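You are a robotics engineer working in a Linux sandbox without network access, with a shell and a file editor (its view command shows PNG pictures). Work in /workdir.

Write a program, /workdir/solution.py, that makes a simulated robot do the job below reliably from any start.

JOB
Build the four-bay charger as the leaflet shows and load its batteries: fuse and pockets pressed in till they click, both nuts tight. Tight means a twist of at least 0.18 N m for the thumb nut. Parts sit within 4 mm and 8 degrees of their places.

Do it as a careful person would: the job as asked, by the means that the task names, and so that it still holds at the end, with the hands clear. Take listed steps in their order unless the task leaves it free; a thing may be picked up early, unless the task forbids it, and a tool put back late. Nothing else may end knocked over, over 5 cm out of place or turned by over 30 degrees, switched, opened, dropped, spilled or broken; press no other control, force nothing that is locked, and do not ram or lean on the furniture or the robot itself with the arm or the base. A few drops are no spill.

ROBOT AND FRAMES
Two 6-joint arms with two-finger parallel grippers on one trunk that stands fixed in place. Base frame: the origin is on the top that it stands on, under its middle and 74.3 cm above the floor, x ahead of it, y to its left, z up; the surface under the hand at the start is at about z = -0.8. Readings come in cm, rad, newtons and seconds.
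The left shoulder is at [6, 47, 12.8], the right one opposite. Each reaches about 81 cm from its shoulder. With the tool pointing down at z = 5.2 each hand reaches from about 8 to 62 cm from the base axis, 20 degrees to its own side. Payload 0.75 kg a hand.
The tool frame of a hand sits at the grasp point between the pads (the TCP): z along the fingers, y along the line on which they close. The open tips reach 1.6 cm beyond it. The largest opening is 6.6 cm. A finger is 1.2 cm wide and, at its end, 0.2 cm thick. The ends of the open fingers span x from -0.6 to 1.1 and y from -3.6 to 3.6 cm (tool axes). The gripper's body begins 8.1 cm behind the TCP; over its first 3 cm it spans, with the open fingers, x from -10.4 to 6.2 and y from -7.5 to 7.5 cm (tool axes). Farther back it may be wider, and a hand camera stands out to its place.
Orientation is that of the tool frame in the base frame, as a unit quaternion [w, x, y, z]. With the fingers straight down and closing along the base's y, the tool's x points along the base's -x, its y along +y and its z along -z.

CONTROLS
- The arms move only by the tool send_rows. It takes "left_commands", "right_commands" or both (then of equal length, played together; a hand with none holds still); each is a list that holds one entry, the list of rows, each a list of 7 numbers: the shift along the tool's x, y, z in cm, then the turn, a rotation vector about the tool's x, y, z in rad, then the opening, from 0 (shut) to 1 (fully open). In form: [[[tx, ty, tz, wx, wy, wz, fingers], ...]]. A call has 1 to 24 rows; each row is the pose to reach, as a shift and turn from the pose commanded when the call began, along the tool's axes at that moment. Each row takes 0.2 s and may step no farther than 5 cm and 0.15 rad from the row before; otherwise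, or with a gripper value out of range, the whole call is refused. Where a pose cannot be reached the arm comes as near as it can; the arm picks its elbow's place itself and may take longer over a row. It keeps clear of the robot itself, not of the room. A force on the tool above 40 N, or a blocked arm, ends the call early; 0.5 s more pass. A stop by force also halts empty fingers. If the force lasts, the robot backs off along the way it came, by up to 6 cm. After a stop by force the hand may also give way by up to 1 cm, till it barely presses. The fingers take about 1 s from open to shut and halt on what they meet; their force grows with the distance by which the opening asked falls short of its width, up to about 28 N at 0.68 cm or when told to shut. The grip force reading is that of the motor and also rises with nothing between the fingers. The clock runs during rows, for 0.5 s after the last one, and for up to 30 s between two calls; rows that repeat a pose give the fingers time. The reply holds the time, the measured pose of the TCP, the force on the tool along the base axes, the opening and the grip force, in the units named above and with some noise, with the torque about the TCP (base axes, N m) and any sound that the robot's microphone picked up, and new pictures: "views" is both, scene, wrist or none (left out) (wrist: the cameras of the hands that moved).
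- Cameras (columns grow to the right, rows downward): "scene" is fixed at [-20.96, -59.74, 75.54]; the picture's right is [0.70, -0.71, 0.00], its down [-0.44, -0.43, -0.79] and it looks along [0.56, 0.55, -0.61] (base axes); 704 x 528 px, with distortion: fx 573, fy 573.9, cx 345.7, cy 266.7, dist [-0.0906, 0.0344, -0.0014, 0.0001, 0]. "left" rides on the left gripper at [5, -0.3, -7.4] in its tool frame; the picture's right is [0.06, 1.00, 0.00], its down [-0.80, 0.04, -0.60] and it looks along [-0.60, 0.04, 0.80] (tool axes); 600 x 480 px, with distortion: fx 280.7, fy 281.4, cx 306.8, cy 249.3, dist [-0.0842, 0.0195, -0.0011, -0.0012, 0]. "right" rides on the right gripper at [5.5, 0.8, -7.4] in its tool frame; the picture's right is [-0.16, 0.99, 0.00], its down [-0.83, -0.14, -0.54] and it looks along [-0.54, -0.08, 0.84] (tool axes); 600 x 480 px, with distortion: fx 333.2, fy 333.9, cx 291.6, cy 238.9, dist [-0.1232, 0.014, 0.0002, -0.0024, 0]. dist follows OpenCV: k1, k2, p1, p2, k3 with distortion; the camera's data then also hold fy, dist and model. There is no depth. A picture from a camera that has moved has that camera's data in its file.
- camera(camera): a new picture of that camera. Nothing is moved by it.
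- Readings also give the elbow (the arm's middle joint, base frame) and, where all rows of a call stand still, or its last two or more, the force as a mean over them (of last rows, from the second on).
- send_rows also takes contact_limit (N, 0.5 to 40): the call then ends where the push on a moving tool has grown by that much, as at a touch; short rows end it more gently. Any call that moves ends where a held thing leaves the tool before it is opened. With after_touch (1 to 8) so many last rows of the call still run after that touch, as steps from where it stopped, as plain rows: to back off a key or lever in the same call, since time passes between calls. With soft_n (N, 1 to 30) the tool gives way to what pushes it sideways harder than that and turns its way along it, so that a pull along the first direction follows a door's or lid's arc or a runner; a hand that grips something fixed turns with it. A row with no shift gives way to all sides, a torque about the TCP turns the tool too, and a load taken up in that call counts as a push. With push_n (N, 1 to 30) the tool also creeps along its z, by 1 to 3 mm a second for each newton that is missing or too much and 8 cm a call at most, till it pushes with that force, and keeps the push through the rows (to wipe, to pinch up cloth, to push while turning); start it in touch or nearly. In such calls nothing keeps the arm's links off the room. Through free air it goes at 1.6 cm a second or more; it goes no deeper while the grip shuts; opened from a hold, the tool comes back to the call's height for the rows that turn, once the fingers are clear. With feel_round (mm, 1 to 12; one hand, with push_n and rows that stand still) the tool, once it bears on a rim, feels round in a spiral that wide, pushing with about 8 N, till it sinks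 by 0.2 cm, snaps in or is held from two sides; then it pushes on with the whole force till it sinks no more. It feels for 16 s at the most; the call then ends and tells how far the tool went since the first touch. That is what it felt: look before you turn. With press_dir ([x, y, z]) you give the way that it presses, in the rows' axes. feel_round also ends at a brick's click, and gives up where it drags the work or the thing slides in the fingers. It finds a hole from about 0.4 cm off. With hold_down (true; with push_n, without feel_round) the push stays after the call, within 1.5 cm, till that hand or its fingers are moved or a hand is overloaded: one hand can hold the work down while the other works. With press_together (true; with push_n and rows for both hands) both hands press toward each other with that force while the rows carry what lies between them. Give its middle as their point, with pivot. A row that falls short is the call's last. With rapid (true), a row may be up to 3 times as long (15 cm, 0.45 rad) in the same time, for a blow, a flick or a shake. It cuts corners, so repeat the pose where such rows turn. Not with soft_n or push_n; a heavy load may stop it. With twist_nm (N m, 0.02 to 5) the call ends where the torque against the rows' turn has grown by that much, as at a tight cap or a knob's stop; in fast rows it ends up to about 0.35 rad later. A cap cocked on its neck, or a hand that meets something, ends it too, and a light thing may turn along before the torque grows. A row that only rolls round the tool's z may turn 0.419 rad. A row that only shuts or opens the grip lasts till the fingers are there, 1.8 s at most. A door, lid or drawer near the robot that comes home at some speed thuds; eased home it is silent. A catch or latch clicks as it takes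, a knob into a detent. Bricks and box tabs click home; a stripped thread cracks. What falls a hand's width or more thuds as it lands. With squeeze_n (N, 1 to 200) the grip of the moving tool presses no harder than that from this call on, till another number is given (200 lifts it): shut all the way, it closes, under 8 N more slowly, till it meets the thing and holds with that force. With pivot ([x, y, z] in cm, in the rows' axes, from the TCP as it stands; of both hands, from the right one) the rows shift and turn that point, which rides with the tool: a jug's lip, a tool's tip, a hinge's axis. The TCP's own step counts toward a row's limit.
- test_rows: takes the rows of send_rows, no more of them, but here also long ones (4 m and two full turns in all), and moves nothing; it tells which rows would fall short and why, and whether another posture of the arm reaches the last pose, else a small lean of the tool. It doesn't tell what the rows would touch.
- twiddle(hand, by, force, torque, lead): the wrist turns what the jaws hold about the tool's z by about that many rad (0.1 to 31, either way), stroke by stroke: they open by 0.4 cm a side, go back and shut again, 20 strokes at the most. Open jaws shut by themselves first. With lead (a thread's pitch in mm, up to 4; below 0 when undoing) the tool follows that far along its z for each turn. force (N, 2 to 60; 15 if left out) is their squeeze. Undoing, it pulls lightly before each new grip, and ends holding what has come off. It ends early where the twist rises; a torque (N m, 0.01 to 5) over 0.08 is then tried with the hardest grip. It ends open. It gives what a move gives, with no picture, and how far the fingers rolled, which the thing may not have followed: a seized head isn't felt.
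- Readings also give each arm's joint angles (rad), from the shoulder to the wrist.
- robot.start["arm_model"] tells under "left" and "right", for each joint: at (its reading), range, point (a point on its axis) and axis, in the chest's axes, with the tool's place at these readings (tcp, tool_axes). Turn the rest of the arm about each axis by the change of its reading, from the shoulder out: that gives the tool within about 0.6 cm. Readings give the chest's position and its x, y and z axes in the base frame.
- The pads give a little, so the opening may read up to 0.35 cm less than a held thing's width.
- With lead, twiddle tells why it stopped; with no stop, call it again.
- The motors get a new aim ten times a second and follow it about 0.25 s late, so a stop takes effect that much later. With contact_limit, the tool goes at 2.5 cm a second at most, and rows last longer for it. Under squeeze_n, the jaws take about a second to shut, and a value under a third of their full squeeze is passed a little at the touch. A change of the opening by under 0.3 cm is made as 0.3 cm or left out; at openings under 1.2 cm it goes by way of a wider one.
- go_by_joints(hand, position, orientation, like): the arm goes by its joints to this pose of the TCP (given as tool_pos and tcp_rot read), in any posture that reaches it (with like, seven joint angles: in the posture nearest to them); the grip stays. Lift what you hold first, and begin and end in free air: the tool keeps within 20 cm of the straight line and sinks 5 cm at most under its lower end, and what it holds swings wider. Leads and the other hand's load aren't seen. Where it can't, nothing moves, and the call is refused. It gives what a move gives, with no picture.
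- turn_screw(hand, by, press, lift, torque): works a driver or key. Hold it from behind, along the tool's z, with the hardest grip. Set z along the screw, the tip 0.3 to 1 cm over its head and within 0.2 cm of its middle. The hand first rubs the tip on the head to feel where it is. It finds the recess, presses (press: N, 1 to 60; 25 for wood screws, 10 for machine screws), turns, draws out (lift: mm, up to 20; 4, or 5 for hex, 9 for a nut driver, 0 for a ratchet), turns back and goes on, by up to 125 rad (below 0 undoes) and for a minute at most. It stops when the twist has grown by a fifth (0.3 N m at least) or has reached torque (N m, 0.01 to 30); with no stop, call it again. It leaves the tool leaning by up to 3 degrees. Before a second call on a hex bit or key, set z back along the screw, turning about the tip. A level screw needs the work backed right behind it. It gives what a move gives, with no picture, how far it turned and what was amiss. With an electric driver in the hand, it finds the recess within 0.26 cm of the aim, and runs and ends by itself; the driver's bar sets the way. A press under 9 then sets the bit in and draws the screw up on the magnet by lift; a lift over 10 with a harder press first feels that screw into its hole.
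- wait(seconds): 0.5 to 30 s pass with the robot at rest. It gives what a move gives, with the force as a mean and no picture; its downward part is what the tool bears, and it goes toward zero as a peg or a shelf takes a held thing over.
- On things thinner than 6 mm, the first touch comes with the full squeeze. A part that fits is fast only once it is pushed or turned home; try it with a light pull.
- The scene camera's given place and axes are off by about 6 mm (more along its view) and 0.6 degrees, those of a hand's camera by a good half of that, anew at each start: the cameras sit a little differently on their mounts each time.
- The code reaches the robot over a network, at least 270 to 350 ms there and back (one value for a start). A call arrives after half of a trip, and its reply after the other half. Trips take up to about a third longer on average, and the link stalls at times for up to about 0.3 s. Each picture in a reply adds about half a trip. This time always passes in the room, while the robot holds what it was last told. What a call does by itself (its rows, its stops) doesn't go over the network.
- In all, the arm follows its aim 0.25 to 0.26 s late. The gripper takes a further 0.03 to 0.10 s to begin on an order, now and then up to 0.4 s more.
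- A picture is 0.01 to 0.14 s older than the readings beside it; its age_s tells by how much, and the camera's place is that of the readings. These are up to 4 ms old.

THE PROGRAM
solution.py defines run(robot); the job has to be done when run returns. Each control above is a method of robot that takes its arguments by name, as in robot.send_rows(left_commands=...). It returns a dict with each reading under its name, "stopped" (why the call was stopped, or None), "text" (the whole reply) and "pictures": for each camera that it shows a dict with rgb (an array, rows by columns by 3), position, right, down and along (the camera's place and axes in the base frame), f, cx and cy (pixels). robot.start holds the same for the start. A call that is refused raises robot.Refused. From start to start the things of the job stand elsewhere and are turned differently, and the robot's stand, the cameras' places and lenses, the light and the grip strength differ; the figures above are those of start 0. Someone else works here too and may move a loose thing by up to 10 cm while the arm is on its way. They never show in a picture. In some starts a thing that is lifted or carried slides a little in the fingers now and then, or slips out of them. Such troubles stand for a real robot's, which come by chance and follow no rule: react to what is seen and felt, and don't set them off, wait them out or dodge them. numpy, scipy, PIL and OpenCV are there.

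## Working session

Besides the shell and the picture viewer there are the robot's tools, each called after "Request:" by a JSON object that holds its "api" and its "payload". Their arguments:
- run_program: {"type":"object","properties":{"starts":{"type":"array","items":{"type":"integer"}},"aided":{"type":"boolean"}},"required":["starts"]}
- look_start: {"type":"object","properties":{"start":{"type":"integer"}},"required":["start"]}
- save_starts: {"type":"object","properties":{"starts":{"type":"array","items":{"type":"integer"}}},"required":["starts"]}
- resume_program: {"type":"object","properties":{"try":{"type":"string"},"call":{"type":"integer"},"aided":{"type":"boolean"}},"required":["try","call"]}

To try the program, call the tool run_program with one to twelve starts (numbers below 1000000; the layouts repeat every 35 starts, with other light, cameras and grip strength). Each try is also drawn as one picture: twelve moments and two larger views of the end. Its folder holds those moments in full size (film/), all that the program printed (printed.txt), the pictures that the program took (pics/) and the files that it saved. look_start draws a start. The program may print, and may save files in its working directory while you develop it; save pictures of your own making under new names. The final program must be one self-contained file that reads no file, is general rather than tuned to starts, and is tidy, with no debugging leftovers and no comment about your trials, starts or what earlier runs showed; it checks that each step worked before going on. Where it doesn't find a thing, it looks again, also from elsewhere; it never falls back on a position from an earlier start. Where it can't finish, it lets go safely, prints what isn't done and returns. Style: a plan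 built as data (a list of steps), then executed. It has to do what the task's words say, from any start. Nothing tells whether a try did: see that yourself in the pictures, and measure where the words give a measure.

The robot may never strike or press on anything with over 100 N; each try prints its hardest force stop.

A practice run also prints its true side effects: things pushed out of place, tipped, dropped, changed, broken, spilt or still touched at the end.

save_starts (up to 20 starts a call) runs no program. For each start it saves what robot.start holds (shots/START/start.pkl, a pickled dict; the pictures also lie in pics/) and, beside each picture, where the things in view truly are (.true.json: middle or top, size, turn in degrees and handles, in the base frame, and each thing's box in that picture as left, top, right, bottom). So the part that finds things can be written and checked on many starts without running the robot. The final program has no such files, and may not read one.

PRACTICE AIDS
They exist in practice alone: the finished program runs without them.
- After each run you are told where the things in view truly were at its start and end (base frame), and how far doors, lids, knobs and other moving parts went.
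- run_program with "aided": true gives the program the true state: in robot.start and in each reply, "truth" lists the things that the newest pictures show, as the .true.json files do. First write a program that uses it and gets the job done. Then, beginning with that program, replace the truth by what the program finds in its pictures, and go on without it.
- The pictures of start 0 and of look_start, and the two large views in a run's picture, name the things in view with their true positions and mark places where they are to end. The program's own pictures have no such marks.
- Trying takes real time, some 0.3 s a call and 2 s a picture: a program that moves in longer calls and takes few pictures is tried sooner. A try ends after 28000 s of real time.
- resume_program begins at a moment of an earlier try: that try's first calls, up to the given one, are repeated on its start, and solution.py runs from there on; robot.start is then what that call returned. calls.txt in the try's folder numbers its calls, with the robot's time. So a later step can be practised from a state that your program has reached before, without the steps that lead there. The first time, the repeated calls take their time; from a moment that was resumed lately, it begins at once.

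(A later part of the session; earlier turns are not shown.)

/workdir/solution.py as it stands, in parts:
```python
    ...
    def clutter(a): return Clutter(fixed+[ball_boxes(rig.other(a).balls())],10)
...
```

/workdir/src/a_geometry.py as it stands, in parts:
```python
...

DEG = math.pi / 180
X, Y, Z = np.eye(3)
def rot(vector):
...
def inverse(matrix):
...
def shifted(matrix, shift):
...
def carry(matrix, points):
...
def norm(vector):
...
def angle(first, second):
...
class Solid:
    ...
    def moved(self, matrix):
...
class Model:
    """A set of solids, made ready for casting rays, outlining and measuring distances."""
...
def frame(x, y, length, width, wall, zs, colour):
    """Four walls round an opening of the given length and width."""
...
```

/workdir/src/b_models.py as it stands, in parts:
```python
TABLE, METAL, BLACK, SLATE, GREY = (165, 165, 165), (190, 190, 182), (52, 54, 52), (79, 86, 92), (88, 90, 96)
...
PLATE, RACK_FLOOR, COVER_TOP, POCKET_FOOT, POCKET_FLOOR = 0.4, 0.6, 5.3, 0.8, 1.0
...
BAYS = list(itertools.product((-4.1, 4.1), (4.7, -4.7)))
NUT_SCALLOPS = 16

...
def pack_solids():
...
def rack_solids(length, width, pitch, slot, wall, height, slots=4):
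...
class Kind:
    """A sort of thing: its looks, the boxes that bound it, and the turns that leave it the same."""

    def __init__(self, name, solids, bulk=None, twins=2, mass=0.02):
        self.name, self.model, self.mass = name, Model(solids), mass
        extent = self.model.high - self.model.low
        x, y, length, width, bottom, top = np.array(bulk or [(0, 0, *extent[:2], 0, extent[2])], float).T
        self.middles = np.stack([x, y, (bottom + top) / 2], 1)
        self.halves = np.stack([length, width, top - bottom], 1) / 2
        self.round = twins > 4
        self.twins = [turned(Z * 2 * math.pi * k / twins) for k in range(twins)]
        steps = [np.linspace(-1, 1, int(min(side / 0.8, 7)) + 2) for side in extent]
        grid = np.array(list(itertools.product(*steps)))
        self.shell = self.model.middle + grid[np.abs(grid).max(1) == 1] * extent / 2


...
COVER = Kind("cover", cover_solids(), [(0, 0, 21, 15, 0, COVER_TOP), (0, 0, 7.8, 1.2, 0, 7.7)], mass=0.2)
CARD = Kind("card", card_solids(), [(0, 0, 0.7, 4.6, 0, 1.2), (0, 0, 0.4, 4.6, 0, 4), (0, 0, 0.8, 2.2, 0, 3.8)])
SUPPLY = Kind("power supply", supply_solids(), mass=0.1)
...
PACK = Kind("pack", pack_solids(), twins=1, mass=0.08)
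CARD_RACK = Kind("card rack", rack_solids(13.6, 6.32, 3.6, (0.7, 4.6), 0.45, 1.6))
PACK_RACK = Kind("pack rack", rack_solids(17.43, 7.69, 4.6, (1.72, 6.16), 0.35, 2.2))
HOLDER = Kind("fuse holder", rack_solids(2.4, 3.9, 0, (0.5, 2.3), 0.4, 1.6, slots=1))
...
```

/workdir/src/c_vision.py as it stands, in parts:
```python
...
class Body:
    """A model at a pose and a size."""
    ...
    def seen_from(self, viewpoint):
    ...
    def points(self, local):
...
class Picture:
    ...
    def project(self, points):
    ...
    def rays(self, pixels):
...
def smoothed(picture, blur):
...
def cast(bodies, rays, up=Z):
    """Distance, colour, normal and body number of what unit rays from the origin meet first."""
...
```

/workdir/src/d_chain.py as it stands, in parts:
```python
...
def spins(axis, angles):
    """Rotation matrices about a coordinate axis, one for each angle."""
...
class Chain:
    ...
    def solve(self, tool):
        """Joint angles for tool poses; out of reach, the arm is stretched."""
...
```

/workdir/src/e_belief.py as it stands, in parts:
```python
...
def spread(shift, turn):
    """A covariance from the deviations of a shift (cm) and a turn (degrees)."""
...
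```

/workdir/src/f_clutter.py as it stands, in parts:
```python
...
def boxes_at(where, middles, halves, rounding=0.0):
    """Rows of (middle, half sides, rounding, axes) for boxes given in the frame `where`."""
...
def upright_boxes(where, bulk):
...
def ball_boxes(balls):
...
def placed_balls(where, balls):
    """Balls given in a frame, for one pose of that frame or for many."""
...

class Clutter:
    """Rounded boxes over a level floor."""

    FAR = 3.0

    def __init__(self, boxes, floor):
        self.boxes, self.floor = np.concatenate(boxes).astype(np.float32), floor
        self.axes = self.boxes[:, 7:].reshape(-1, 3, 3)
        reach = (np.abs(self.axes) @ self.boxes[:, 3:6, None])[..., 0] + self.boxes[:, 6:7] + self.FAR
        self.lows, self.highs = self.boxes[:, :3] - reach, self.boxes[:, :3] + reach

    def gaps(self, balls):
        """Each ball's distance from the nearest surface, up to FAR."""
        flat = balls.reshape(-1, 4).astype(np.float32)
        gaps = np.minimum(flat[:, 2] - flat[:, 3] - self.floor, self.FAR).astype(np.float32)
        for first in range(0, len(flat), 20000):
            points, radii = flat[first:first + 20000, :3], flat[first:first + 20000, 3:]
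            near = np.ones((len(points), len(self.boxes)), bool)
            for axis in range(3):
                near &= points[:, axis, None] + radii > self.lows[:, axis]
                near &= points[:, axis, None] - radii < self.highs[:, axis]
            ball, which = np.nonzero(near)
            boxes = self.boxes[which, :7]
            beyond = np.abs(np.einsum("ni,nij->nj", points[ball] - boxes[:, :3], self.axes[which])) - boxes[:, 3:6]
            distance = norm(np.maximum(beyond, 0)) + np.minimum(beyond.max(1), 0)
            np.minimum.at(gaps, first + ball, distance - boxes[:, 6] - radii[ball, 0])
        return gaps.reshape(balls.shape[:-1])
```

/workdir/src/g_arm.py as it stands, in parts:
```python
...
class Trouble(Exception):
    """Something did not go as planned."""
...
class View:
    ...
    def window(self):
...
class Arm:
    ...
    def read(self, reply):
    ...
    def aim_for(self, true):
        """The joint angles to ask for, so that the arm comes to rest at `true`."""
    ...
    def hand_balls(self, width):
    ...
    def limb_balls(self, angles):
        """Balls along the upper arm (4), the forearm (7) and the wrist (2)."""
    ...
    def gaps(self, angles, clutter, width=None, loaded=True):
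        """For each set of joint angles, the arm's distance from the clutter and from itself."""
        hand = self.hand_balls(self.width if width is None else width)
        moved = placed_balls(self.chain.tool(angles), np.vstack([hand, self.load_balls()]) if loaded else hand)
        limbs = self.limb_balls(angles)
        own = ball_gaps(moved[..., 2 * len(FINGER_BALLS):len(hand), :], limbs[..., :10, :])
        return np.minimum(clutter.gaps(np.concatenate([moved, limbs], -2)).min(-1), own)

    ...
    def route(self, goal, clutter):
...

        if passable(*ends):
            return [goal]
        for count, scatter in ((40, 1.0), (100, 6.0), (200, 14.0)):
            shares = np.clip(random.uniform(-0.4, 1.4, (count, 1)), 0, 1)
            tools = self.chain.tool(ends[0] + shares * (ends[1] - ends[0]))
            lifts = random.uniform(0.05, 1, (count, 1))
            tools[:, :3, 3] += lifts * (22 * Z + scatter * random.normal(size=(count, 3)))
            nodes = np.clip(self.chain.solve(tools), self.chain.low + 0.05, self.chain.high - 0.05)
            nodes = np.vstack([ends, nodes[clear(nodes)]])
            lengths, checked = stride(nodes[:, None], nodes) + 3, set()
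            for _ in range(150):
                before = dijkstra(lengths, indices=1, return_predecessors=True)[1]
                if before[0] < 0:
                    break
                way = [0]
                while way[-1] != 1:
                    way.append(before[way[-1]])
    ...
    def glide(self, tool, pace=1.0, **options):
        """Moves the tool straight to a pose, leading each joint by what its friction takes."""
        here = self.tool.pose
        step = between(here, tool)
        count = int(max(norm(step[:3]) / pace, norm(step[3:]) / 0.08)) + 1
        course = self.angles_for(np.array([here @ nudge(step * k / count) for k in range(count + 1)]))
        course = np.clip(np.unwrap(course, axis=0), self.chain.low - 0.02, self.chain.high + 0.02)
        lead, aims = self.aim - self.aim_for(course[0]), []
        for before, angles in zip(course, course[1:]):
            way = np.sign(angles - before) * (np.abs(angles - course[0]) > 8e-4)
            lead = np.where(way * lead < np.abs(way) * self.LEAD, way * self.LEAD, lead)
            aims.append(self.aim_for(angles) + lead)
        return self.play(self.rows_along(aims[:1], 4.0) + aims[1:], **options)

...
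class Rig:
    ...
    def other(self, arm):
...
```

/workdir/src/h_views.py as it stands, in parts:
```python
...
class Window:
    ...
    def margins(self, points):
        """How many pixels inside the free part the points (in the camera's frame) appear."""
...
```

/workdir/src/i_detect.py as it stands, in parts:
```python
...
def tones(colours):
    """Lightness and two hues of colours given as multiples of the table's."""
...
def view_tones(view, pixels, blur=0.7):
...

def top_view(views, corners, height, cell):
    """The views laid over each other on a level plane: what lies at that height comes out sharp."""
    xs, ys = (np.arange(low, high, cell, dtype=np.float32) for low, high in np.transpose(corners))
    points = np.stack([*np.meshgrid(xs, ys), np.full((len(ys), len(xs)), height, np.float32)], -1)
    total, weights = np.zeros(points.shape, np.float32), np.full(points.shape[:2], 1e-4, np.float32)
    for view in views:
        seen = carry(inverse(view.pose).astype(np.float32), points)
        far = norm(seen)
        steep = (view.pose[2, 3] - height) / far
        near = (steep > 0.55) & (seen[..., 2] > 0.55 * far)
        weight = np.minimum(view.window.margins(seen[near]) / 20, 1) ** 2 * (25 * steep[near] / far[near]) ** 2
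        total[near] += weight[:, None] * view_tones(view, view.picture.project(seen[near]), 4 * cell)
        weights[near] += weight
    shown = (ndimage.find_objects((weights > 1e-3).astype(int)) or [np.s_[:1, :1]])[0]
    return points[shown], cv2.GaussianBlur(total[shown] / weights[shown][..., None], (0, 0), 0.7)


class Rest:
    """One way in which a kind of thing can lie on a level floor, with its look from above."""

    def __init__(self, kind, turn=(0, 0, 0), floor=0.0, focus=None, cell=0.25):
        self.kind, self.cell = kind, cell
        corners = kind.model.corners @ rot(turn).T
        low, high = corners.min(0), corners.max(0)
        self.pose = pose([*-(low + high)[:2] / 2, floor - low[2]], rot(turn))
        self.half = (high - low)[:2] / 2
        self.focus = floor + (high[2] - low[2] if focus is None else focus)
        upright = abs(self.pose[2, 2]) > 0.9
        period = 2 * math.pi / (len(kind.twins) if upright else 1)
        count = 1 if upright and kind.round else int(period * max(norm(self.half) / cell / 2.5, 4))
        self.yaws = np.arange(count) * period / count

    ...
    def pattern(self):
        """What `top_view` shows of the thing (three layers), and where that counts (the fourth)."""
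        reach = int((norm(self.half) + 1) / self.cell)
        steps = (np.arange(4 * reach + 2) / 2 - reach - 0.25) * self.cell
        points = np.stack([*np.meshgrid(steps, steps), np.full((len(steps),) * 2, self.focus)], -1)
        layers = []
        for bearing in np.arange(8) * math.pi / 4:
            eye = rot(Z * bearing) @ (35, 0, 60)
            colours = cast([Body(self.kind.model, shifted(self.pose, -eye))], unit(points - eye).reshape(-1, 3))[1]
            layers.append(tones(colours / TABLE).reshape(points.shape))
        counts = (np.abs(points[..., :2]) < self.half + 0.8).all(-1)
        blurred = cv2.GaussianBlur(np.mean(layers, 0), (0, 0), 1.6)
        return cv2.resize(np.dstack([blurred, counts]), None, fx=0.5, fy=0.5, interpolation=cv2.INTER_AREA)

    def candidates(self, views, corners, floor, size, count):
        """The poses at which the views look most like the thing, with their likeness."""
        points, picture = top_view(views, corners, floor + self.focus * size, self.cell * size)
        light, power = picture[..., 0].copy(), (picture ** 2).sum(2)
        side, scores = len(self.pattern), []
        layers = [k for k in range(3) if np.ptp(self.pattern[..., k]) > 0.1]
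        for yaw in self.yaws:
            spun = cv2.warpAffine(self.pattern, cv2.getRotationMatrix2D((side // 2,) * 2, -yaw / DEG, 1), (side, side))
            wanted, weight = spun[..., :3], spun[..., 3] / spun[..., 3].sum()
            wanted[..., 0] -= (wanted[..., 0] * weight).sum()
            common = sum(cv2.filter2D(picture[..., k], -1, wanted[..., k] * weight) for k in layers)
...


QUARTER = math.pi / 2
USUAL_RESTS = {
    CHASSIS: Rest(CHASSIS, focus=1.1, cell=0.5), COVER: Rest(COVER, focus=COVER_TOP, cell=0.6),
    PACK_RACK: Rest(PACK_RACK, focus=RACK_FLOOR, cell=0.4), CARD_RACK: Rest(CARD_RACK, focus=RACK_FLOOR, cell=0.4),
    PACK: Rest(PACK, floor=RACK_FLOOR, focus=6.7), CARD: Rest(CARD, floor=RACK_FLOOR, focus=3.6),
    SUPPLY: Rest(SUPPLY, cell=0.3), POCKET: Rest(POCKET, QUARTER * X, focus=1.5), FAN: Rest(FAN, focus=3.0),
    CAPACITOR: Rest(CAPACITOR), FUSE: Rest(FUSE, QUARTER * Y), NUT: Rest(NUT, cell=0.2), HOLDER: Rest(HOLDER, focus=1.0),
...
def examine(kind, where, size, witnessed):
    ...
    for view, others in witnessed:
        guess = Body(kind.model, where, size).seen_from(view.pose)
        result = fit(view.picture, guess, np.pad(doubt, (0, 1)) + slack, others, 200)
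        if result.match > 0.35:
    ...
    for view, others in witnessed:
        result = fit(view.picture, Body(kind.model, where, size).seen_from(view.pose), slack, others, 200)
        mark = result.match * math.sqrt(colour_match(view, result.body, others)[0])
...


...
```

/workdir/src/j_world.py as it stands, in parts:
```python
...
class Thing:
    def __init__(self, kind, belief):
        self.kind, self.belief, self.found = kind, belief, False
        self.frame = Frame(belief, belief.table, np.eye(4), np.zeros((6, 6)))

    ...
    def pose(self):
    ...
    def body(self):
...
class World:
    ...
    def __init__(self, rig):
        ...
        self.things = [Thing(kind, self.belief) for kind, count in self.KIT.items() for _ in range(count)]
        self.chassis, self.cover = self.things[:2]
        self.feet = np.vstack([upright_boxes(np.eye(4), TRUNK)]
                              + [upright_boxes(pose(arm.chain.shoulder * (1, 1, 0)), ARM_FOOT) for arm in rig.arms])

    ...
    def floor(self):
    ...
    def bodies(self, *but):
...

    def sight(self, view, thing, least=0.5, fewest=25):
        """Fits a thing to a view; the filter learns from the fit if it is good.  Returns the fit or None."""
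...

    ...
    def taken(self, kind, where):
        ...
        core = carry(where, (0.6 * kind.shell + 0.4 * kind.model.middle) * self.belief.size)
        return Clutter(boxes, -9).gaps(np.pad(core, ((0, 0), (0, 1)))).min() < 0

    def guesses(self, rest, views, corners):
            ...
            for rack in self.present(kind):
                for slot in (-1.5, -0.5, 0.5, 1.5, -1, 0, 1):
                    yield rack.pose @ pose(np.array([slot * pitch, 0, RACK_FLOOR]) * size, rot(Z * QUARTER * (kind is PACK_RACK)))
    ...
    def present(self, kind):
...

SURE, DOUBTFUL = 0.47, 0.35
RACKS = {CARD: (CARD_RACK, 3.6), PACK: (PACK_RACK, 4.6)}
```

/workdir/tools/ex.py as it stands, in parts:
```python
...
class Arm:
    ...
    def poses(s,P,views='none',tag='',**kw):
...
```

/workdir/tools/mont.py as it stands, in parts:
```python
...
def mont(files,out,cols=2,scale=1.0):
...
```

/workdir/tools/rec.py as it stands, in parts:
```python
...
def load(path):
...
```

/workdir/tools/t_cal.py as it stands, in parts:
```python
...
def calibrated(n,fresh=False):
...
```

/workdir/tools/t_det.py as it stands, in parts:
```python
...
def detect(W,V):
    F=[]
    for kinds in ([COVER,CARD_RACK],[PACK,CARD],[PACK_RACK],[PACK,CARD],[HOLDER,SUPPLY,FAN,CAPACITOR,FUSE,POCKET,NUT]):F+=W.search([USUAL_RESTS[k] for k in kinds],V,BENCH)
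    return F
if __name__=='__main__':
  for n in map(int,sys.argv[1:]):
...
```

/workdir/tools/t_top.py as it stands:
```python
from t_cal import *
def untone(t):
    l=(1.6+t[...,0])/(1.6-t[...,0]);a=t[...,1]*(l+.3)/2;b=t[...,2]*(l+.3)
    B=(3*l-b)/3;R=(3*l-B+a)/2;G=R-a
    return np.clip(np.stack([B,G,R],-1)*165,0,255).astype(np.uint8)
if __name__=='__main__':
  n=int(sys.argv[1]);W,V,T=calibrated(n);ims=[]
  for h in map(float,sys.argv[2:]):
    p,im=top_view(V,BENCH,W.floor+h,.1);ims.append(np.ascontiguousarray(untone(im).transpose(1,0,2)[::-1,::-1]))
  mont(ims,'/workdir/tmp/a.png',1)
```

```bash
cd /workdir && python - <<'E'
p='src/b_models.py';s=open(p).read()
s=s.replace('''    def __init__(self, name, solids, bulk=None, twins=2, mass=0.02):
        self.name, self.model, self.mass = name, Model(solids), mass
''','''    def __init__(self, name, solids, bulk=None, twins=2, mass=0.02, stock=None):
        self.name, self.model, self.mass = name, Model(solids), mass
        self.look = Model(solids + stock) if stock else self.model
''')
s=s.replace('''PACK_RACK = Kind("pack rack", rack_solids(17.43, 7.69, 4.6, (1.72, 6.16), 0.35, 2.2))''','''PACK_RACK = Kind("pack rack", rack_solids(17.43, 7.69, 4.6, (1.72, 6.16), 0.35, 2.2), stock=[
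    solid.moved(pose((4.6 * slot, 0, RACK_FLOOR), rot(QUARTER * Z))) for slot in SLOTS for solid in pack_solids()[:2]])''')
s=s.replace("NUT_SCALLOPS = 16","SLOTS = (-1.5, -0.5, 0.5, 1.5)\nNUT_SCALLOPS = 16")
open(p,'w').write(s)
p='src/a_geometry.py';s=open(p).read()
s=s.replace("DEG = math.pi / 180","DEG, QUARTER = math.pi / 180, math.pi / 2")
open(p,'w').write(s)
p='src/i_detect.py';s=open(p).read()
s=s.replace("QUARTER = math.pi / 2\n","")
s=s.replace("Rest(SUPPLY, cell=0.3)","Rest(SUPPLY, cell=0.3, grainy=True)")
s=s.replace("def top_view(views, corners, height, cell):",'''def grain(sharp, soft):
    """Tones in which fine contrast takes the place of lightness."""
    return np.concatenate([np.minimum(3 * np.abs(sharp - soft)[..., :1], 0.4), sharp[..., 1:]], -1)


def top_view(views, corners, height, cell, grainy=False):''')
s=s.replace('''        total[near] += weight[:, None] * view_tones(view, view.picture.project(seen[near]), 4 * cell)
''','''        pixels = view.picture.project(seen[near])
        found = view_tones(view, pixels, 0.7 if grainy else 4 * cell)
        total[near] += weight[:, None] * (grain(found, view_tones(view, pixels, 2.0)) if grainy else found)
''')
s=s.replace("focus=None, cell=0.25):\n        self.kind, self.cell = kind, cell","focus=None, cell=0.25, grainy=False):\n        self.kind, self.cell, self.grainy = kind, cell, grainy")
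s=s.replace("Body(self.kind.model, shifted(self.pose, -eye))","Body(self.kind.look, shifted(self.pose, -eye))")
s=s.replace('''            layers.append(tones(colours / TABLE).reshape(points.shape))
''','''            found = tones(colours / TABLE).reshape(points.shape)
            layers.append(grain(found, cv2.GaussianBlur(found, (0, 0), 1.3)) if self.grainy else found)
''')
s=s.replace("guess = Body(kind.model, where, size)","guess = Body(kind.look, where, size)").replace("fit(view.picture, Body(kind.model, where, size)","fit(view.picture, Body(kind.look, where, size)")
s=s.replace("Rest(PACK_RACK, focus=RACK_FLOOR, cell=0.4)","Rest(PACK_RACK, focus=4.0, cell=0.4)")
open(p,'w').write(s)
p='src/j_world.py';s=open(p).read()
s=s.replace("for slot in (-1.5, -0.5, 0.5, 1.5, -1, 0, 1):","for slot in (*SLOTS, -1, 0, 1):")
open(p,'w').write(s)
p='tools/t_det.py';s=open(p).read()
s=s.replace("([COVER,CARD_RACK],[PACK,CARD],[PACK_RACK],[PACK,CARD],","([COVER,CARD_RACK,PACK_RACK],[PACK,CARD],")
open(p,'w').write(s)
E
export OMP_NUM_THREADS=1; (python tools/t_det.py 0 1 2 3 4 5 > tmp/o1 2>&1 & python tools/t_det.py 6 7 8 9 10 11 > tmp/o2 2>&1; wait); cat tmp/o1 tmp/o2
```

```text
0 16s  |cover 72 |pack 65 54 54 49 |pack r 58 |card 56 52 52 48 [25] |card r 53 |power  69 |pocket 64 63 61 52 [27] |fan 58 |capaci 69 [22] |fuse 68 |nut 72 54 [21] |fuse h 72
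1 18s  |cover 75 |pack 71 65 62 57 |pack r 64 |card 62 61 60 59 |card r 60 |power !! [10] |pocket 66 64 63 60 |fan 68 |capaci 76 [30] |fuse 63 |nut 82 79 [23] |fuse h 71
2 18s  |cover 73 |pack 71 67 58 57 |pack r 64 |card 63 56 56 50 |card r 59 |power !! [10] |pocket 74 72 71 64 |fan 74 |capaci 68 [23] |fuse 63 |nut 64 63 |fuse h 75 [32]
3 18s  |cover 77 |pack 71 68 63 61 |pack r 62 |card 58 57 57 55 |card r 54 |power !! [11] |pocket 73 72 68 67 |fan 74 |capaci 69 [24] |fuse 64 |nut 72 68 [23] |fuse h 74
4 22s  |cover 64 |pack 70 62 59 54 |pack r 54 |card 56 54 51 50 [19] |card r 51 |power !! [9] |pocket 64 61 59 55 [39] |fan 72 |capaci 72 [26] |fuse 66 |nut 74 55 |fuse h 74
5 17s  |cover 79 |pack 64 62 56 48 |pack r 60 |card 59 59 58 58 |card r 57 |power  72 |pocket 68 64 63 62 [31] |fan 71 |capaci 70 [29] |fuse 62 |nut 83 74 |fuse h 76 [30]
6 24s  |cover 71 |pack!! 58 44 39 [32] |pack r 52 |card 55 52 49 46 [24] |card r 51 |power !! [9] |pocket!! 70 68 [29] |fan 74 |capaci 63 [16] |fuse 49 |nut 70 64 [21] |fuse h 68 [35]
7 19s  |cover 74 |pack 66 61 60 60 |pack r 59 |card 61 59 57 54 [28] |card r 52 |power !! [12] |pocket 70 66 65 62 [31] |fan 64 |capaci 72 [18] |fuse 66 |nut 80 77 [19] |fuse h 74
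8 17s  |cover 71 |pack 64 63 60 56 |pack r 63 |card 57 56 54 49 |card r 51 |power !! [15] |pocket 67 67 64 61 |fan 56 [4] |capaci 70 [27] |fuse 63 |nut 71 65 |fuse h 71
9 18s  |cover 73 |pack 61 58 54 52 |pack r 52 |card 60 51 50 50 [19] |card r 54 |power  70 [7] |pocket 67 63 61 60 [23] |fan 64 |capaci 66 [27] |fuse 61 |nut!! 52 [28] |fuse h 74
10 17s  |cover 63 |pack 61 58 54 51 |pack r 56 |card 58 53 53 52 |card r 52 |power  71 |pocket 60 60 58 53 [30] |fan 58 |capaci 65 [19] |fuse 57 |nut 81 75 [25] |fuse h 66 [29]
11 17s  |cover 75 |pack 59 58 55 53 |pack r 57 |card 58 55 53 53 |card r 54 |power !! [13] |pocket 77 76 74 65 |fan 79 |capaci 69 [26] |fuse 67 |nut 76 68 |fuse h 77
```

```bash
cd /workdir && python - <<'E'
p='src/i_detect.py';s=open(p).read()
s=s.replace("floor + self.focus * size, self.cell * size)","floor + self.focus * size, self.cell * size, self.grainy)")
s=s.rstrip()+'''


def bare_table(view):
    """Which pixels of a view, at a third of its size, belong to wide and even patches of the table's colour."""
    small = cv2.resize(smoothed(view.picture, 1.0), None, fx=1 / 3, fy=1 / 3, interpolation=cv2.INTER_AREA)
    found = tones(small / view.white)
    slope = np.hypot(*(norm(change) for change in np.gradient(found, axis=(0, 1))))
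    patches = ndimage.label((slope < 0.025) & (np.abs(found[..., 0] + 0.07) < 0.25) & (norm(found[..., 1:]) < 0.12))[0]
    return (patches > 0) & (np.bincount(patches.ravel())[patches] > 0.02 * patches.size)


def carve(views, bodies, cells, floor, levels=30):
    """How high (cm) unknown things may stand on the cells: no higher than where the table is seen past them."""
    points = np.concatenate(np.broadcast_arrays(cells[..., None, :1], cells[..., None, 1:],
                                                floor + 0.5 + np.arange(levels)[:, None]), -1).astype(np.float32)
    looks, clears = np.zeros(points.shape[:-1]), np.zeros(points.shape[:-1])
    for view in views:
        bare, picture = bare_table(view), view.picture
        far = cast([body.seen_from(view.pose) for body in bodies], view.window.rays.reshape(-1, 3))[0]
        far = ndimage.minimum_filter(far.reshape(view.window.room.shape), 3)
        far = cv2.resize(far, bare.shape[::-1], interpolation=cv2.INTER_NEAREST)
        room = 3 * ndimage.distance_transform_edt(bare | (far < 500))
        seen = carry(inverse(view.pose).astype(np.float32), points)
        shown = view.window.margins(seen) > 12
        column, row = (picture.project(seen[shown]) / 3).astype(int).T
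        distance = norm(seen[shown])
        passed = distance < np.where(bare, 1e3, far)[row, column] + 1
        looks[shown] += passed
        clears[shown] += passed & (room[row, column] * distance > 0.5 * picture.focal[0])
    return np.cumprod(clears <= 0.2 * looks, -1).sum(-1)


'''
open(p,'w').write(s)
E
cat > tools/t_ter.py <<'E'
from t_det import *
from t_top import untone
def detected(n):
    W,V,T=calibrated(n);f=f'/workdir/tmp/D{n}.pkl'
    if os.path.exists(f):
        for t,P in zip(W.things,pickle.load(open(f,'rb'))):
            if P is not None and t.kind is not CHASSIS:t.frame.put(W.belief.table,P,spread((0.25, 0.25, 0.1), (0.5, 0.5, 3)));t.found=True
    else:
        detect(W,V);pickle.dump([t.pose if t.found else None for t in W.things],open(f,'wb'));print(n,[t.kind.name for t in W.things if not t.found])
    return W,V,T
if __name__=='__main__':
  ims=[]
  for n in map(int,sys.argv[1:]):
    W,V,T=detected(n);t0=time.time()
    cells=np.stack(np.meshgrid(np.arange(-6,72.),np.arange(-80,70.),indexing='ij'),-1)
    H=carve(V,W.bodies(),cells,W.floor);print(time.time()-t0)
    im=cv2.applyColorMap((np.sqrt(H/30)*255).astype(np.uint8),cv2.COLORMAP_JET);im[H==0]=0
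    ims.append(cv2.resize(im[::-1,::-1],None,fx=4,fy=4,interpolation=0))
    ims.append(np.ascontiguousarray(untone(top_view(V,[[-6,-80],[72,70]],W.floor+1,.25)[1]).transpose(1,0,2)[::-1,::-1]))
  mont(ims,'/workdir/tmp/a.png',2)
E
export OMP_NUM_THREADS=1; (python tools/t_ter.py 4 5 6 7 8 9 10 11 > tmp/o2 2>&1; python tools/t_ter.py 0 1 2 3 > tmp/o1 2>&1 ; wait); cat tmp/o1 tmp/o2
```

```text
0 []
1.746267557144165
1 []
1.7362470626831055
2 []
2.0658769607543945
3 []
1.7727606296539307
4 []
1.75215482711792
5 []
1.7496073246002197
6 ['pack', 'pocket', 'pocket']
1.4160585403442383
7 []
1.735884189605713
8 []
1.746384859085083
9 ['nut']
1.7727038860321045
10 []
1.8460450172424316
11 []
1.6271770000457764
```

View /workdir/tmp/a.png

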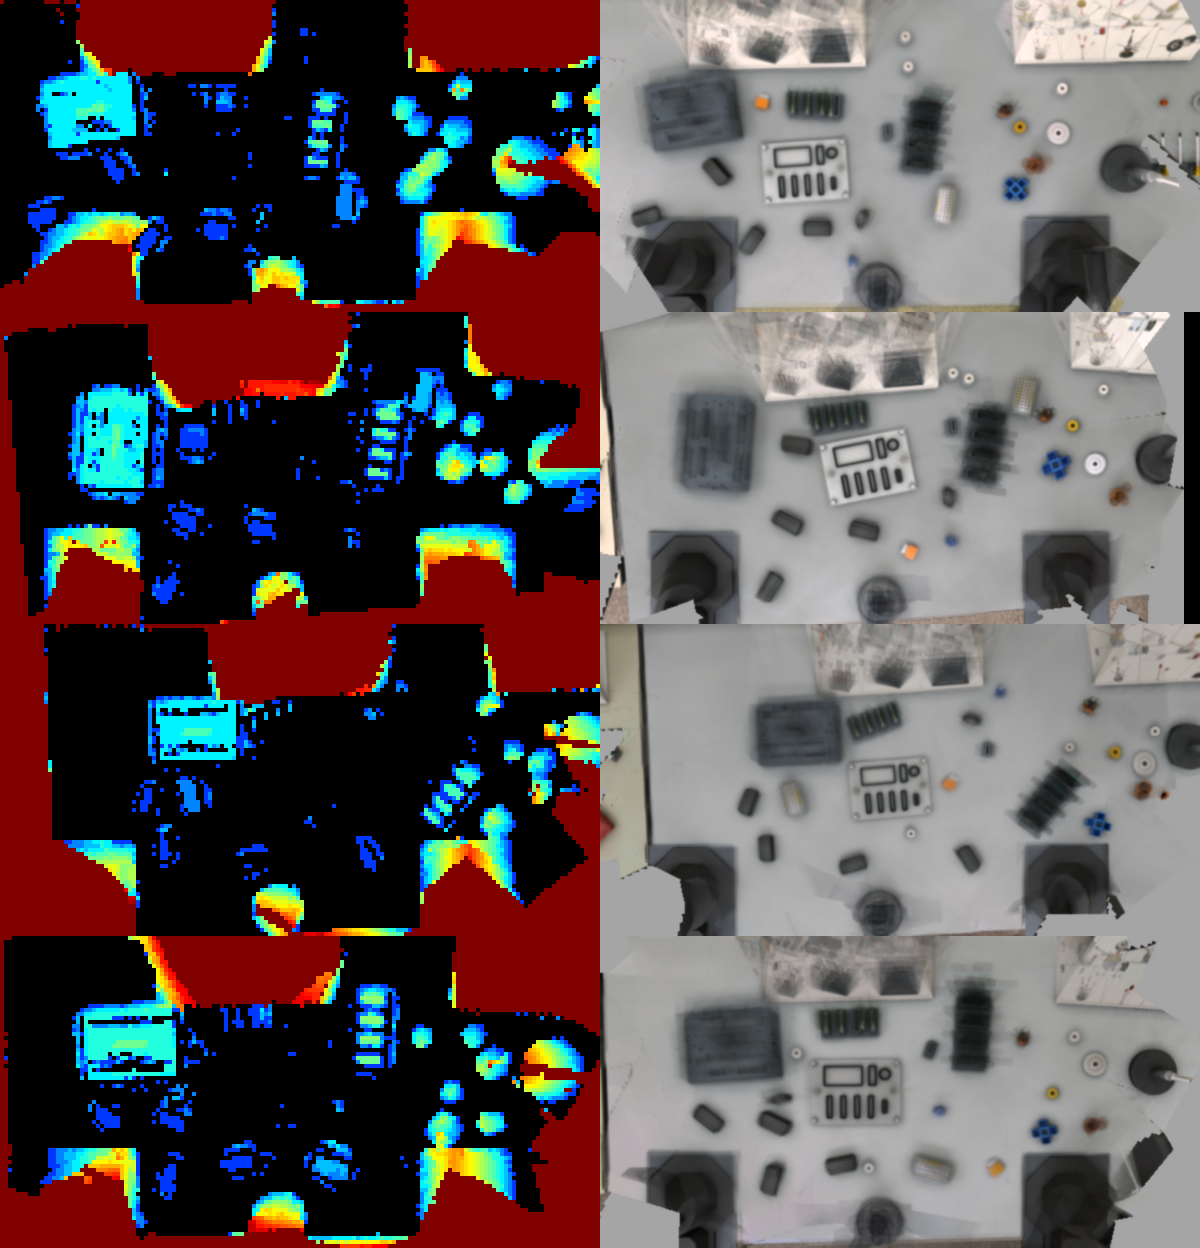

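```bash
cd /workdir
python - <<'E'
p='src/f_clutter.py';s=open(p).read()
s=s.replace('''class Clutter:
    """Rounded boxes over a level floor."""''','''class Terrain:
    """Things of unknown shape, as heights over a grid of 1 cm."""

    CELLS = np.stack(np.meshgrid(np.arange(-6.0, 73), np.arange(-80.0, 76), indexing="ij"), -1)

    def __init__(self, heights, floor):
        self.origin = np.append(self.CELLS[0, 0], floor + 0.5)
        self.distances = ndimage.distance_transform_edt(np.arange(45) >= heights[..., None]).astype(np.float32)

    def gaps(self, balls):
        places = (balls[:, :3] - self.origin).T
        return ndimage.map_coordinates(self.distances, places, order=1, mode="nearest") - balls[:, 3]


class Clutter:
    """Rounded boxes and terrain over a level floor."""''')
s=s.replace('''    def __init__(self, boxes, floor):
        self.boxes, self.floor = np.concatenate(boxes).astype(np.float32), floor''','''    def __init__(self, boxes, floor=-99.0, terrain=None):
        self.boxes, self.floor, self.terrain = np.concatenate(boxes).astype(np.float32), floor, terrain''')
s=s.replace('''        for first in range(0, len(flat), 20000):''','''        if self.terrain:
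            gaps = np.minimum(gaps, self.terrain.gaps(flat))
        for first in range(0, len(flat), 20000):''')
open(p,'w').write(s)

p='src/j_world.py';s=open(p).read()
s=s.replace("Clutter(boxes, -9)","Clutter(boxes)")
s=s.replace('''        self.chassis, self.cover = self.things[:2]
''','''        self.chassis, self.cover = self.things[:2]
        self.terrain = None
''')
s=s.replace('''        self.kind, self.belief, self.found = kind, belief, False
''','''        self.kind, self.belief, self.found, self.seat = kind, belief, False, None
''')
s=s.replace('''    def sight(self''','''    def clutter(self, arm=None, but=None):
        """What is in the way; with an arm given, the other arm too.  Before the bench is mapped, all that is low."""
        boxes = [self.feet] + ([ball_boxes(self.rig.other(arm).balls())] if arm else [])
        if not self.terrain:
            return Clutter(boxes + [upright_boxes(np.eye(4), UNMAPPED)], 10.0)
        boxes += [thing.boxes for thing in self.things if thing.found and thing is not but]
        return Clutter(boxes, self.floor, self.terrain)

    def map_terrain(self, views):
        """Maps what is neither a known thing nor the robot.  What reaches to the back is a leaning leaflet."""
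        cells = Terrain.CELLS
        heights = carve(views, self.bodies(), cells, self.floor) - 1.5
        solid = ndimage.median_filter(heights, 3) > 3
        behind = np.cumsum(np.cumprod(solid[::-1], 0)[::-1], 0) * (np.abs(cells[..., 1]) < 58)
        heights = np.where(behind > 0, np.minimum(heights, behind / math.tan(LEAFLET_LEAN)), heights)
        ground = np.concatenate([cells, np.full_like(cells, (self.floor + 0.5, 0))], -1)
        known = Clutter([thing.boxes for thing in self.things if thing.found]).gaps(ground)
        heights[(known < np.where(behind > 0, 1.0, 1.8)) | (heights < 1)] = 0
        heights[(Clutter([self.feet]).gaps(ground) < 2.5) | ((cells[..., 0] < 18) & (heights > 12))] = 0
        heights[-1] = 40
        self.terrain = Terrain(heights, self.floor)

    def sight(self''',1)
s=s.replace("SURE, DOUBTFUL =","LEAFLET_LEAN = 30 * DEG\nUNMAPPED = [(80, 0, 60, 300, 0, 34), (90, 0, 50, 300, 0, 200), (35, -90, 70, 56, 0, 24)]\nSURE, DOUBTFUL =")
open(p,'w').write(s)

p='src/g_arm.py';s=open(p).read()
s=s.replace('''        lead, aims = self.aim - self.aim_for(course[0]), []
''','''        lead, aims = np.clip(self.aim - self.aim_for(course[0]), -3 * self.LEAD, 3 * self.LEAD), []
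''')
s=s.replace('''            nodes = np.clip(self.chain.solve(tools), self.chain.low + 0.05, self.chain.high - 0.05)
''','''            nodes = self.chain.solve(tools)
            nodes[::3, 3:] = (ends[0] + shares * (ends[1] - ends[0]))[::3, 3:]
            nodes[1::3, 3:5] += random.random((len(nodes[1::3]), 1)) * ((0, 1.3) - nodes[1::3, 3:5])
            nodes = np.clip(nodes, self.chain.low + 0.05, self.chain.high - 0.05)
''')
s=s.replace("hand = self.hand_balls(self.width if width is None else width)","hand = self.hand_balls(max(self.width, self.opening) if width is None else width)")
open(p,'w').write(s)
E
cat > src/k_grips.py <<'E'
# --------------------------------------------------------------------------
# Choosing grips, and places to set a thing down for a new grip
# --------------------------------------------------------------------------

PINCH = np.array([0.28, 0.0, 1.35])    # the point between the fingertips, in the tool's frame
BACK_OFF = 5.0                         # cm along the fingers from where a thing is looked at to its grip

# Where the fingertips may pinch: point, closing axis, width, and how unwelcome that grip is.
PINCH_SITES = {
    CARD: [((0, 0, 2.8), X, 0.8, 0), ((0, 0, 0.6), Y, 4.6, 3)],
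    SUPPLY: [((x, 0, 2.1), Y, 4.0, abs(x) / 2) for x in (-1.5, 0, 1.5)] + [((0, 0, 1.7), Z, 3.4, 1)],
    FAN: [((0, 0, 2.8), Y, 4.0, 0), ((0, 0, 3.1), X, 1.2, 0.5), ((0, 0, 2.0), Z, 4.0, 1)],
    CAPACITOR: [((0, 0, 2.5), rot(Z * k * math.pi / 6) @ X, 2.0, 0) for k in range(6)],
    FUSE: [((0, y, 2.4), X, 0.84, abs(y)) for y in (-0.6, 0, 0.6)]
    + [((x, y, 1.69), Z, 3.38, 0) for x in (-0.15, 0.15) for y in (-0.5, 0.5)]
    + [((x, 0, 2.4), Y, 2.9, 0) for x in (-0.15, 0.15)],
    COVER: [((0, 0, 6.2), Y, 1.23, 0)],
    NUT: [((0, 0, 1.0), rot(Z * k * math.pi / 6) @ X, 2.33, 0) for k in range(6)],
    POCKET: [((x, 0, 2.2), Y, 2.27, abs(x) / 2) for x in (-1.6, -0.8, 0, 0.8, 1.6)]
    + [((x, 0, 1.715), Z, 3.43, abs(x) / 8) for x in (-2.0, -1.0, 0, 1.0, 2.0)],
    PACK: [((0, 0, 5.7), Y, 1.46, 0), ((0, 0, 5.0), X, 5.9, 4)],
}


@dataclass
class Move:
    """One carry: the arm, the tool's pose in the thing's frame, the width held, and where the thing goes."""
    arm: Arm
    grip: np.ndarray
    width: float
    target: np.ndarray
    cost: float
    final: bool = False


class Grips:
    """All the grips on a kind of thing."""

    def __init__(self, kind, size, arm):
        own, found = Clutter([boxes_at(np.eye(4), kind.middles * size, kind.halves * size)]), []
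        for point, axis, width, cost in PINCH_SITES[kind]:
            start = X if abs(axis[2]) > 0.9 else -Z
            for closing, pitch in itertools.product((axis, -axis), np.arange(0, 360, 7.5) * DEG):
                along = rot(axis * pitch) @ start
                grip = pose(np.array(point) * size, np.stack([np.cross(closing, along), closing, along], 1))
                found.append((grip @ pose(-PINCH), width * size, cost))
        clear = [own.gaps(placed_balls(grip, arm.hand_balls(width + 0.8))).min() > 0.1 for grip, width, _ in found]
        self.poses, self.widths, self.costs = (np.array(column)[clear] for column in zip(*found))


def stances(kind):
    """The poses, for size 1, in which a thing stands on a floor, each with the slope at which it would tip."""
    found = []
    for turn in [0 * X] if kind is COVER else [0 * X, QUARTER * X, -QUARTER * X, QUARTER * Y, -QUARTER * Y, math.pi * X]:
        corners = (kind.model.corners - kind.model.middle) @ rot(turn).T
        height = -corners[:, 2].min()
        sole = corners[corners[:, 2] < 0.05 - height, :2]
        found.append((pose(height * Z, rot(turn)) @ pose(-kind.model.middle),
                      min(sole.max(0).min(), -sole.min(0).max()) / height))
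    return found


class Planner:
    """Finds the next carry that brings a thing toward its seat."""

    def __init__(self, world, thing, shunned=()):
        self.world, self.thing, self.arms = world, thing, world.rig.arms
        self.grips = Grips(thing.kind, world.belief.size, self.arms[0])
        self.clutter = world.clutter(but=thing)
        self.taking = self.costs(thing.pose[None], 3.0)[:, 0] + self.grips.costs
        for move in shunned:
            self.taking[self.arms.index(move.arm)] += 1.5 * (np.abs(self.grips.poses - move.grip).max((1, 2)) < 0.3)

    def costs(self, places, lift, wanted=None):
        """How awkward each grip is for each arm (arm x place x grip); infinite where it cannot be done."""
        tools = places[:, None] @ self.grips.poses
        tilts = np.arccos(np.clip(-tools[..., 2, 2], -1, 1))
        costs = np.full((2, *tilts.shape), np.inf)
        for number, arm in enumerate(self.arms):
            place, grip = np.nonzero((tilts < 72 * DEG) & (True if wanted is None else np.isfinite(wanted[number])))
            at = tools[place, grip]
            angles = arm.chain.solve(np.array([at, at @ pose(-BACK_OFF * Z), shifted(at, lift * Z)]))
            room = arm.chain.room(angles - arm.joints.offset.value).min(0)
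            swing = np.abs(angles - angles[0]).max((0, 2))
            for width in np.unique(self.grips.widths):
                some = np.flatnonzero((room > 0.08) & (swing < 0.6) & (np.abs(angles[0, :, 3]) < 2.0)
                                      & (self.grips.widths[grip] == width))
                hand = arm.hand_balls(min(width + 0.9, FULL_OPENING))
                balls = np.concatenate([placed_balls(at[some], hand), arm.limb_balls(angles[0, some])], 1)
                spare = ((self.clutter.gaps(balls) + 0.05) / (0.12 + 0.25 * balls[..., 3])).min(1)
                some, spare = some[spare > 1], spare[spare > 1]
                clear = (arm.gaps(angles[1:, some], self.clutter, width + 0.9, loaded=False) > 0.3).all(0)
                some, spare = some[clear], spare[clear]
                costs[number, place[some], grip[some]] = (
                    (tilts[place[some], grip[some]] / (45 * DEG)) ** 2 + 1.5 / np.minimum(spare, 2.4)
                    + 0.1 / np.minimum(room[some], 0.4) + swing[some] + 0.2 * angles[0, some, 3] ** 2
                    + (norm(at[some, :3, 3] - arm.chain.shoulder) / 70) ** 4)
        return costs

    def move(self, totals, places, final=False):
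        arm, place, grip = np.unravel_index(np.argmin(totals), totals.shape)
        return Move(self.arms[arm], self.grips.poses[grip], self.grips.widths[grip], places[place],
                    totals[arm, place, grip], final)

    def stopovers(self, count):
        """Random poses in which the thing stands on a free part of the bench, and how unwelcome they are."""
        kind, size, random = self.thing.kind, self.world.belief.size, self.world.rig.random
        steady = [(pose(where[:3, 3] * size, where[:3, :3]), slope) for where, slope in stances(kind) if slope > 0.16]
        chosen = random.integers(len(steady), size=8 * count)
        floors = np.tile(pose(self.world.floor * Z), (len(chosen), 1, 1))
        floors[:, :2, 3] = random.uniform((8, -36), (52, 50), (len(chosen), 2))
        floors[:, :3, :3] = spins(2, random.uniform(0, 2 * math.pi, len(chosen)))
        places, slopes = floors @ np.array([steady[k][0] for k in chosen]), np.array([steady[k][1] for k in chosen])
        beside = Clutter([self.clutter.boxes], terrain=self.clutter.terrain)
        free = beside.gaps(placed_balls(places, np.pad(kind.shell * size, ((0, 0), (0, 1))))).min(1) > 2.5
        return places[free][:count], 0.3 / slopes[free][:count]

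    def plan(self, seat, lift):
        """The first carry of the best way to the seat; failing that, a carry to a more open place."""
        seats = seat @ np.array(self.thing.kind.twins)
        seating = 1.5 * self.costs(seats, lift)
        best = self.move(self.taking[:, None] + seating, seats, final=True)
        if best.cost < 9:
            return best
        places, wobbles = self.stopovers(900)
        onward = seating.min(1) + self.grips.costs
        setting = self.taking[:, None] + self.costs(places, 3.0, self.taking) + wobbles[:, None]
        useful = np.isfinite(setting).any((0, 2))
        places, setting = places[useful], setting[:, useful]
        if useful.any():
            remaining = (onward[:, None] + self.costs(places, 3.0, onward)).min((0, 2))
            if not np.isfinite(remaining).any():
                remaining = 20 + norm(places[:, :2, 3] - (25, 0)) / 5 + self.world.rig.random.random(len(places))
            best = min(best, self.move(setting + remaining[:, None], places), key=lambda move: move.cost)
        if not np.isfinite(best.cost) or not np.isfinite(onward).any():
            raise Trouble(f"no grip brings the {self.thing.kind.name} to its seat")
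        return best


E
cat > tools/t_plan.py <<'E'
from t_ter import *
def seats(W):
    s=W.belief.size;C=W.chassis.pose
    def S(xy,z):return C@pose(np.array([*xy,z])*s)
    top=PLATE+COVER_TOP
    return ([(CARD,S(p,PLATE),3) for p in CARD_SEATS]+[(SUPPLY,S(SUPPLY_SEAT,PLATE),3),(CAPACITOR,S(CAPACITOR_SEAT,PLATE),3),(FAN,S(FAN_SEAT,PLATE),3),(FUSE,S(FUSE_SEAT,PLATE),3),(COVER,S((0,0),PLATE),8.5)]
      +[(NUT,S(p,top),3.5) for p in STUDS]+[(POCKET,S(p,top-POCKET_FOOT),3) for p in BAYS]+[(PACK,S(p,top-POCKET_FOOT+POCKET_FLOOR),4) for p in BAYS])
if __name__=='__main__':
  for n in map(int,sys.argv[1:]):
    W,V,T=detected(n);W.map_terrain(V);out='';t0=time.time()
    for kind,S,lift in seats(W):
        c=[t for t in W.present(kind) if t.seat is None]
        if not c:continue
        t=c[0];out+=' |'+kind.name[:4]
        for k in range(4):
            try:m=Planner(W,t).plan(S,lift)
            except Trouble as e:out+=' FAIL';break
            tl=lambda P:angle((P@m.grip)[:3,2],-Z)/DEG
            out+=' %s%d>%d:%.0f'%(m.arm.side[0],tl(t.pose)+.5,tl(m.target)+.5,m.cost)
            t.frame.put(W.belief.table,m.target,spread(.1,1))
            if m.final:break
        t.frame.put(W.belief.table,S,spread(.1,1));t.seat=1
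    print(n,'%.0fs'%(time.time()-t0),out)
E
export OMP_NUM_THREADS=1; (python tools/t_plan.py 0 1 2 3 4 5 > tmp/o1 2>&1 & python tools/t_plan.py 6 7 8 9 10 11 > tmp/o2 2>&1; wait); cat tmp/o1 tmp/o2
```

```text
0 10s  |card l1>0:3 |card l0>0:3 |card l1>0:4 |card l1>0:3 |powe r0>0:6 l0>0:3 |capa l15>15:3 |fan l0>0:3 |fuse FAIL |cove l0>0:3 |nut r23>22:7 l0>0:3 |nut r46>45:8 |pock l38>52:11 l52>38:6 |pock l23>68:13 l45>45:6 |pock l23>68:13 l52>38:6 |pock FAIL |pack r0>0:7 l0>0:3 |pack l38>37:6 |pack l16>15:4 |pack l31>30:5
1 10s  |card l0>0:3 |card l8>8:4 |card l1>0:3 |card l1>0:3 |powe r15>15:4 |capa r0>0:3 |fan r7>8:3 |fuse FAIL |cove l0>0:3 |nut r23>23:5 |nut r23>23:4 |pock l37>52:11 l52>37:6 |pock l45>45:12 l60>30:6 |pock l30>60:13 l52>37:6 |pock l44>45:11 l60>30:6 |pack r30>30:6 |pack r15>15:4 |pack r15>15:4 |pack r1>0:3
2 7s  |card r15>15:4 |card r22>22:4 |card l22>22:5 |card l8>7:4 |powe l0>0:3 |capa r1>0:3 |fan r1>0:3 |fuse FAIL |cove l8>7:4 |nut r8>8:4 |nut r2>0:3 |pock r36>53:12 r52>38:6 |pock l37>53:12 l60>30:6 |pock l22>68:13 l52>37:6 |pock FAIL |pack r15>15:4 |pack r8>8:3 |pack r0>0:3 |pack r1>0:3
3 10s  |card l8>8:3 |card l0>0:3 |card l16>15:5 |card l23>23:5 |powe l7>8:4 |capa r1>0:3 |fan l0>0:3 |fuse FAIL |cove l0>0:3 |nut l8>8:3 |nut r1>0:3 |pock l29>60:13 l45>45:6 |pock l30>60:13 l53>38:6 |pock l37>52:12 l53>38:6 |pock l37>52:12 l60>30:6 |pack r0>0:8 l0>0:3 |pack r22>22:4 |pack r16>15:4 |pack r8>7:3
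4 9s  |card r8>8:4 |card r7>7:4 |card l9>7:5 |card l7>7:4 |powe l1>0:3 |capa r7>7:4 |fan r8>8:4 |fuse FAIL |cove l0>0:3 |nut r1>0:3 |nut r16>15:4 |pock l30>60:13 l52>37:6 |pock r7>8:26 l7>7:26 l37>53:14 l52>37:6 |pock l38>53:12 l52>37:6 |pock l22>67:13 l52>37:6 |pack r0>0:3 |pack r1>0:3 |pack r7>8:3 |pack r15>15:4
5 11s  |card l7>7:3 |card l8>7:4 |card l7>7:4 |card l7>7:4 |powe l0>0:3 |capa r14>15:4 |fan r1>0:3 |fuse FAIL |cove l1>0:4 |nut r15>15:4 |nut r1>0:3 |pock l22>67:13 l53>37:6 |pock l0>0:26 l45>45:12 l60>30:6 |pock l1>0:26 r30>60:12 r53>38:6 |pock l29>60:13 l53>37:6 |pack r15>15:4 |pack r7>8:3 |pack r0>0:3 |pack r1>0:3
6 5s  |card l1>0:3 |card l1>0:3 |card l1>0:3 |card l0>0:3 |powe l8>7:3 |capa l2>0:3 |fan l1>0:3 |fuse l15>15:25 l0>0:23 r0>0:24 r0>0:24 |cove l0>0:3 |nut l1>0:3 |nut l1>0:3 |pock l46>45:12 l52>37:5 |pock FAIL |pack l38>38:6 |pack l1>0:3 |pack l8>8:3
7 12s  |card l1>0:3 |card l0>0:3 |card FAIL |card l0>0:3 |powe l7>8:4 |capa l1>0:3 |fan r15>15:5 |fuse FAIL |cove l0>0:3 |nut r0>0:6 l0>0:3 |nut l7>7:4 |pock l0>0:25 l30>60:12 l45>45:6 |pock l1>0:24 r38>52:12 r52>37:6 |pock l21>67:14 l60>30:6 |pock l1>0:25 r22>68:13 r52>37:6 |pack r45>45:7 |pack r30>30:6 |pack r30>30:5 |pack r15>15:4
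8 10s  |card l15>15:8 r0>0:3 |card l16>15:5 |card l7>8:4 |card r15>15:4 |powe l0>0:3 |capa r1>0:3 |fan r0>0:3 |fuse FAIL |cove l7>7:4 |nut r8>7:3 |nut r1>0:3 |pock r1>0:26 r45>45:12 r60>30:7 |pock l0>0:25 l30>60:12 l53>37:6 |pock l38>52:11 l53>37:6 |pock l38>53:12 l53>37:6 |pack r1>0:3 |pack r1>0:3 |pack r1>0:3 |pack r0>0:3
9 10s  |card r8>8:4 |card r1>0:3 |card r1>0:3 |card r1>0:3 |powe r0>0:3 |capa r1>0:3 |fan r8>8:3 |fuse FAIL |cove l1>0:3 |nut r2>0:3 |pock l1>0:26 l22>68:12 l45>45:6 |pock l38>53:12 r52>38:6 |pock l30>60:12 l52>37:6 |pock l23>67:13 l52>37:6 |pack r1>0:3 |pack r0>0:3 |pack r0>0:3 |pack r1>0:3
10 11s  |card l7>7:3 |card l0>0:4 |card l0>0:3 |card l0>0:4 |powe r7>8:3 |capa r1>0:3 |fan l8>7:4 |fuse FAIL |cove l0>0:3 |nut r0>0:6 l0>0:3 |nut r1>0:3 |pock l37>52:11 l52>37:6 |pock l38>53:12 l53>37:6 |pock l1>0:27 l38>53:12 l53>37:6 |pock l23>68:13 l52>37:6 |pack r15>15:4 |pack r8>8:3 |pack r1>0:3 |pack r2>0:3
11 9s  |card l1>0:3 |card l22>23:5 |card l7>8:4 |card l15>15:4 |powe l1>0:3 |capa r7>8:4 |fan l7>8:4 |fuse FAIL |cove l0>0:3 |nut l0>0:3 |nut r0>0:3 |pock l38>53:12 l53>38:6 |pock l29>60:13 l53>38:6 |pock l22>68:13 l53>38:6 |pock r29>60:13 r53>37:6 |pack r30>30:5 |pack r14>15:4 |pack r15>15:4 |pack r1>0:3
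```

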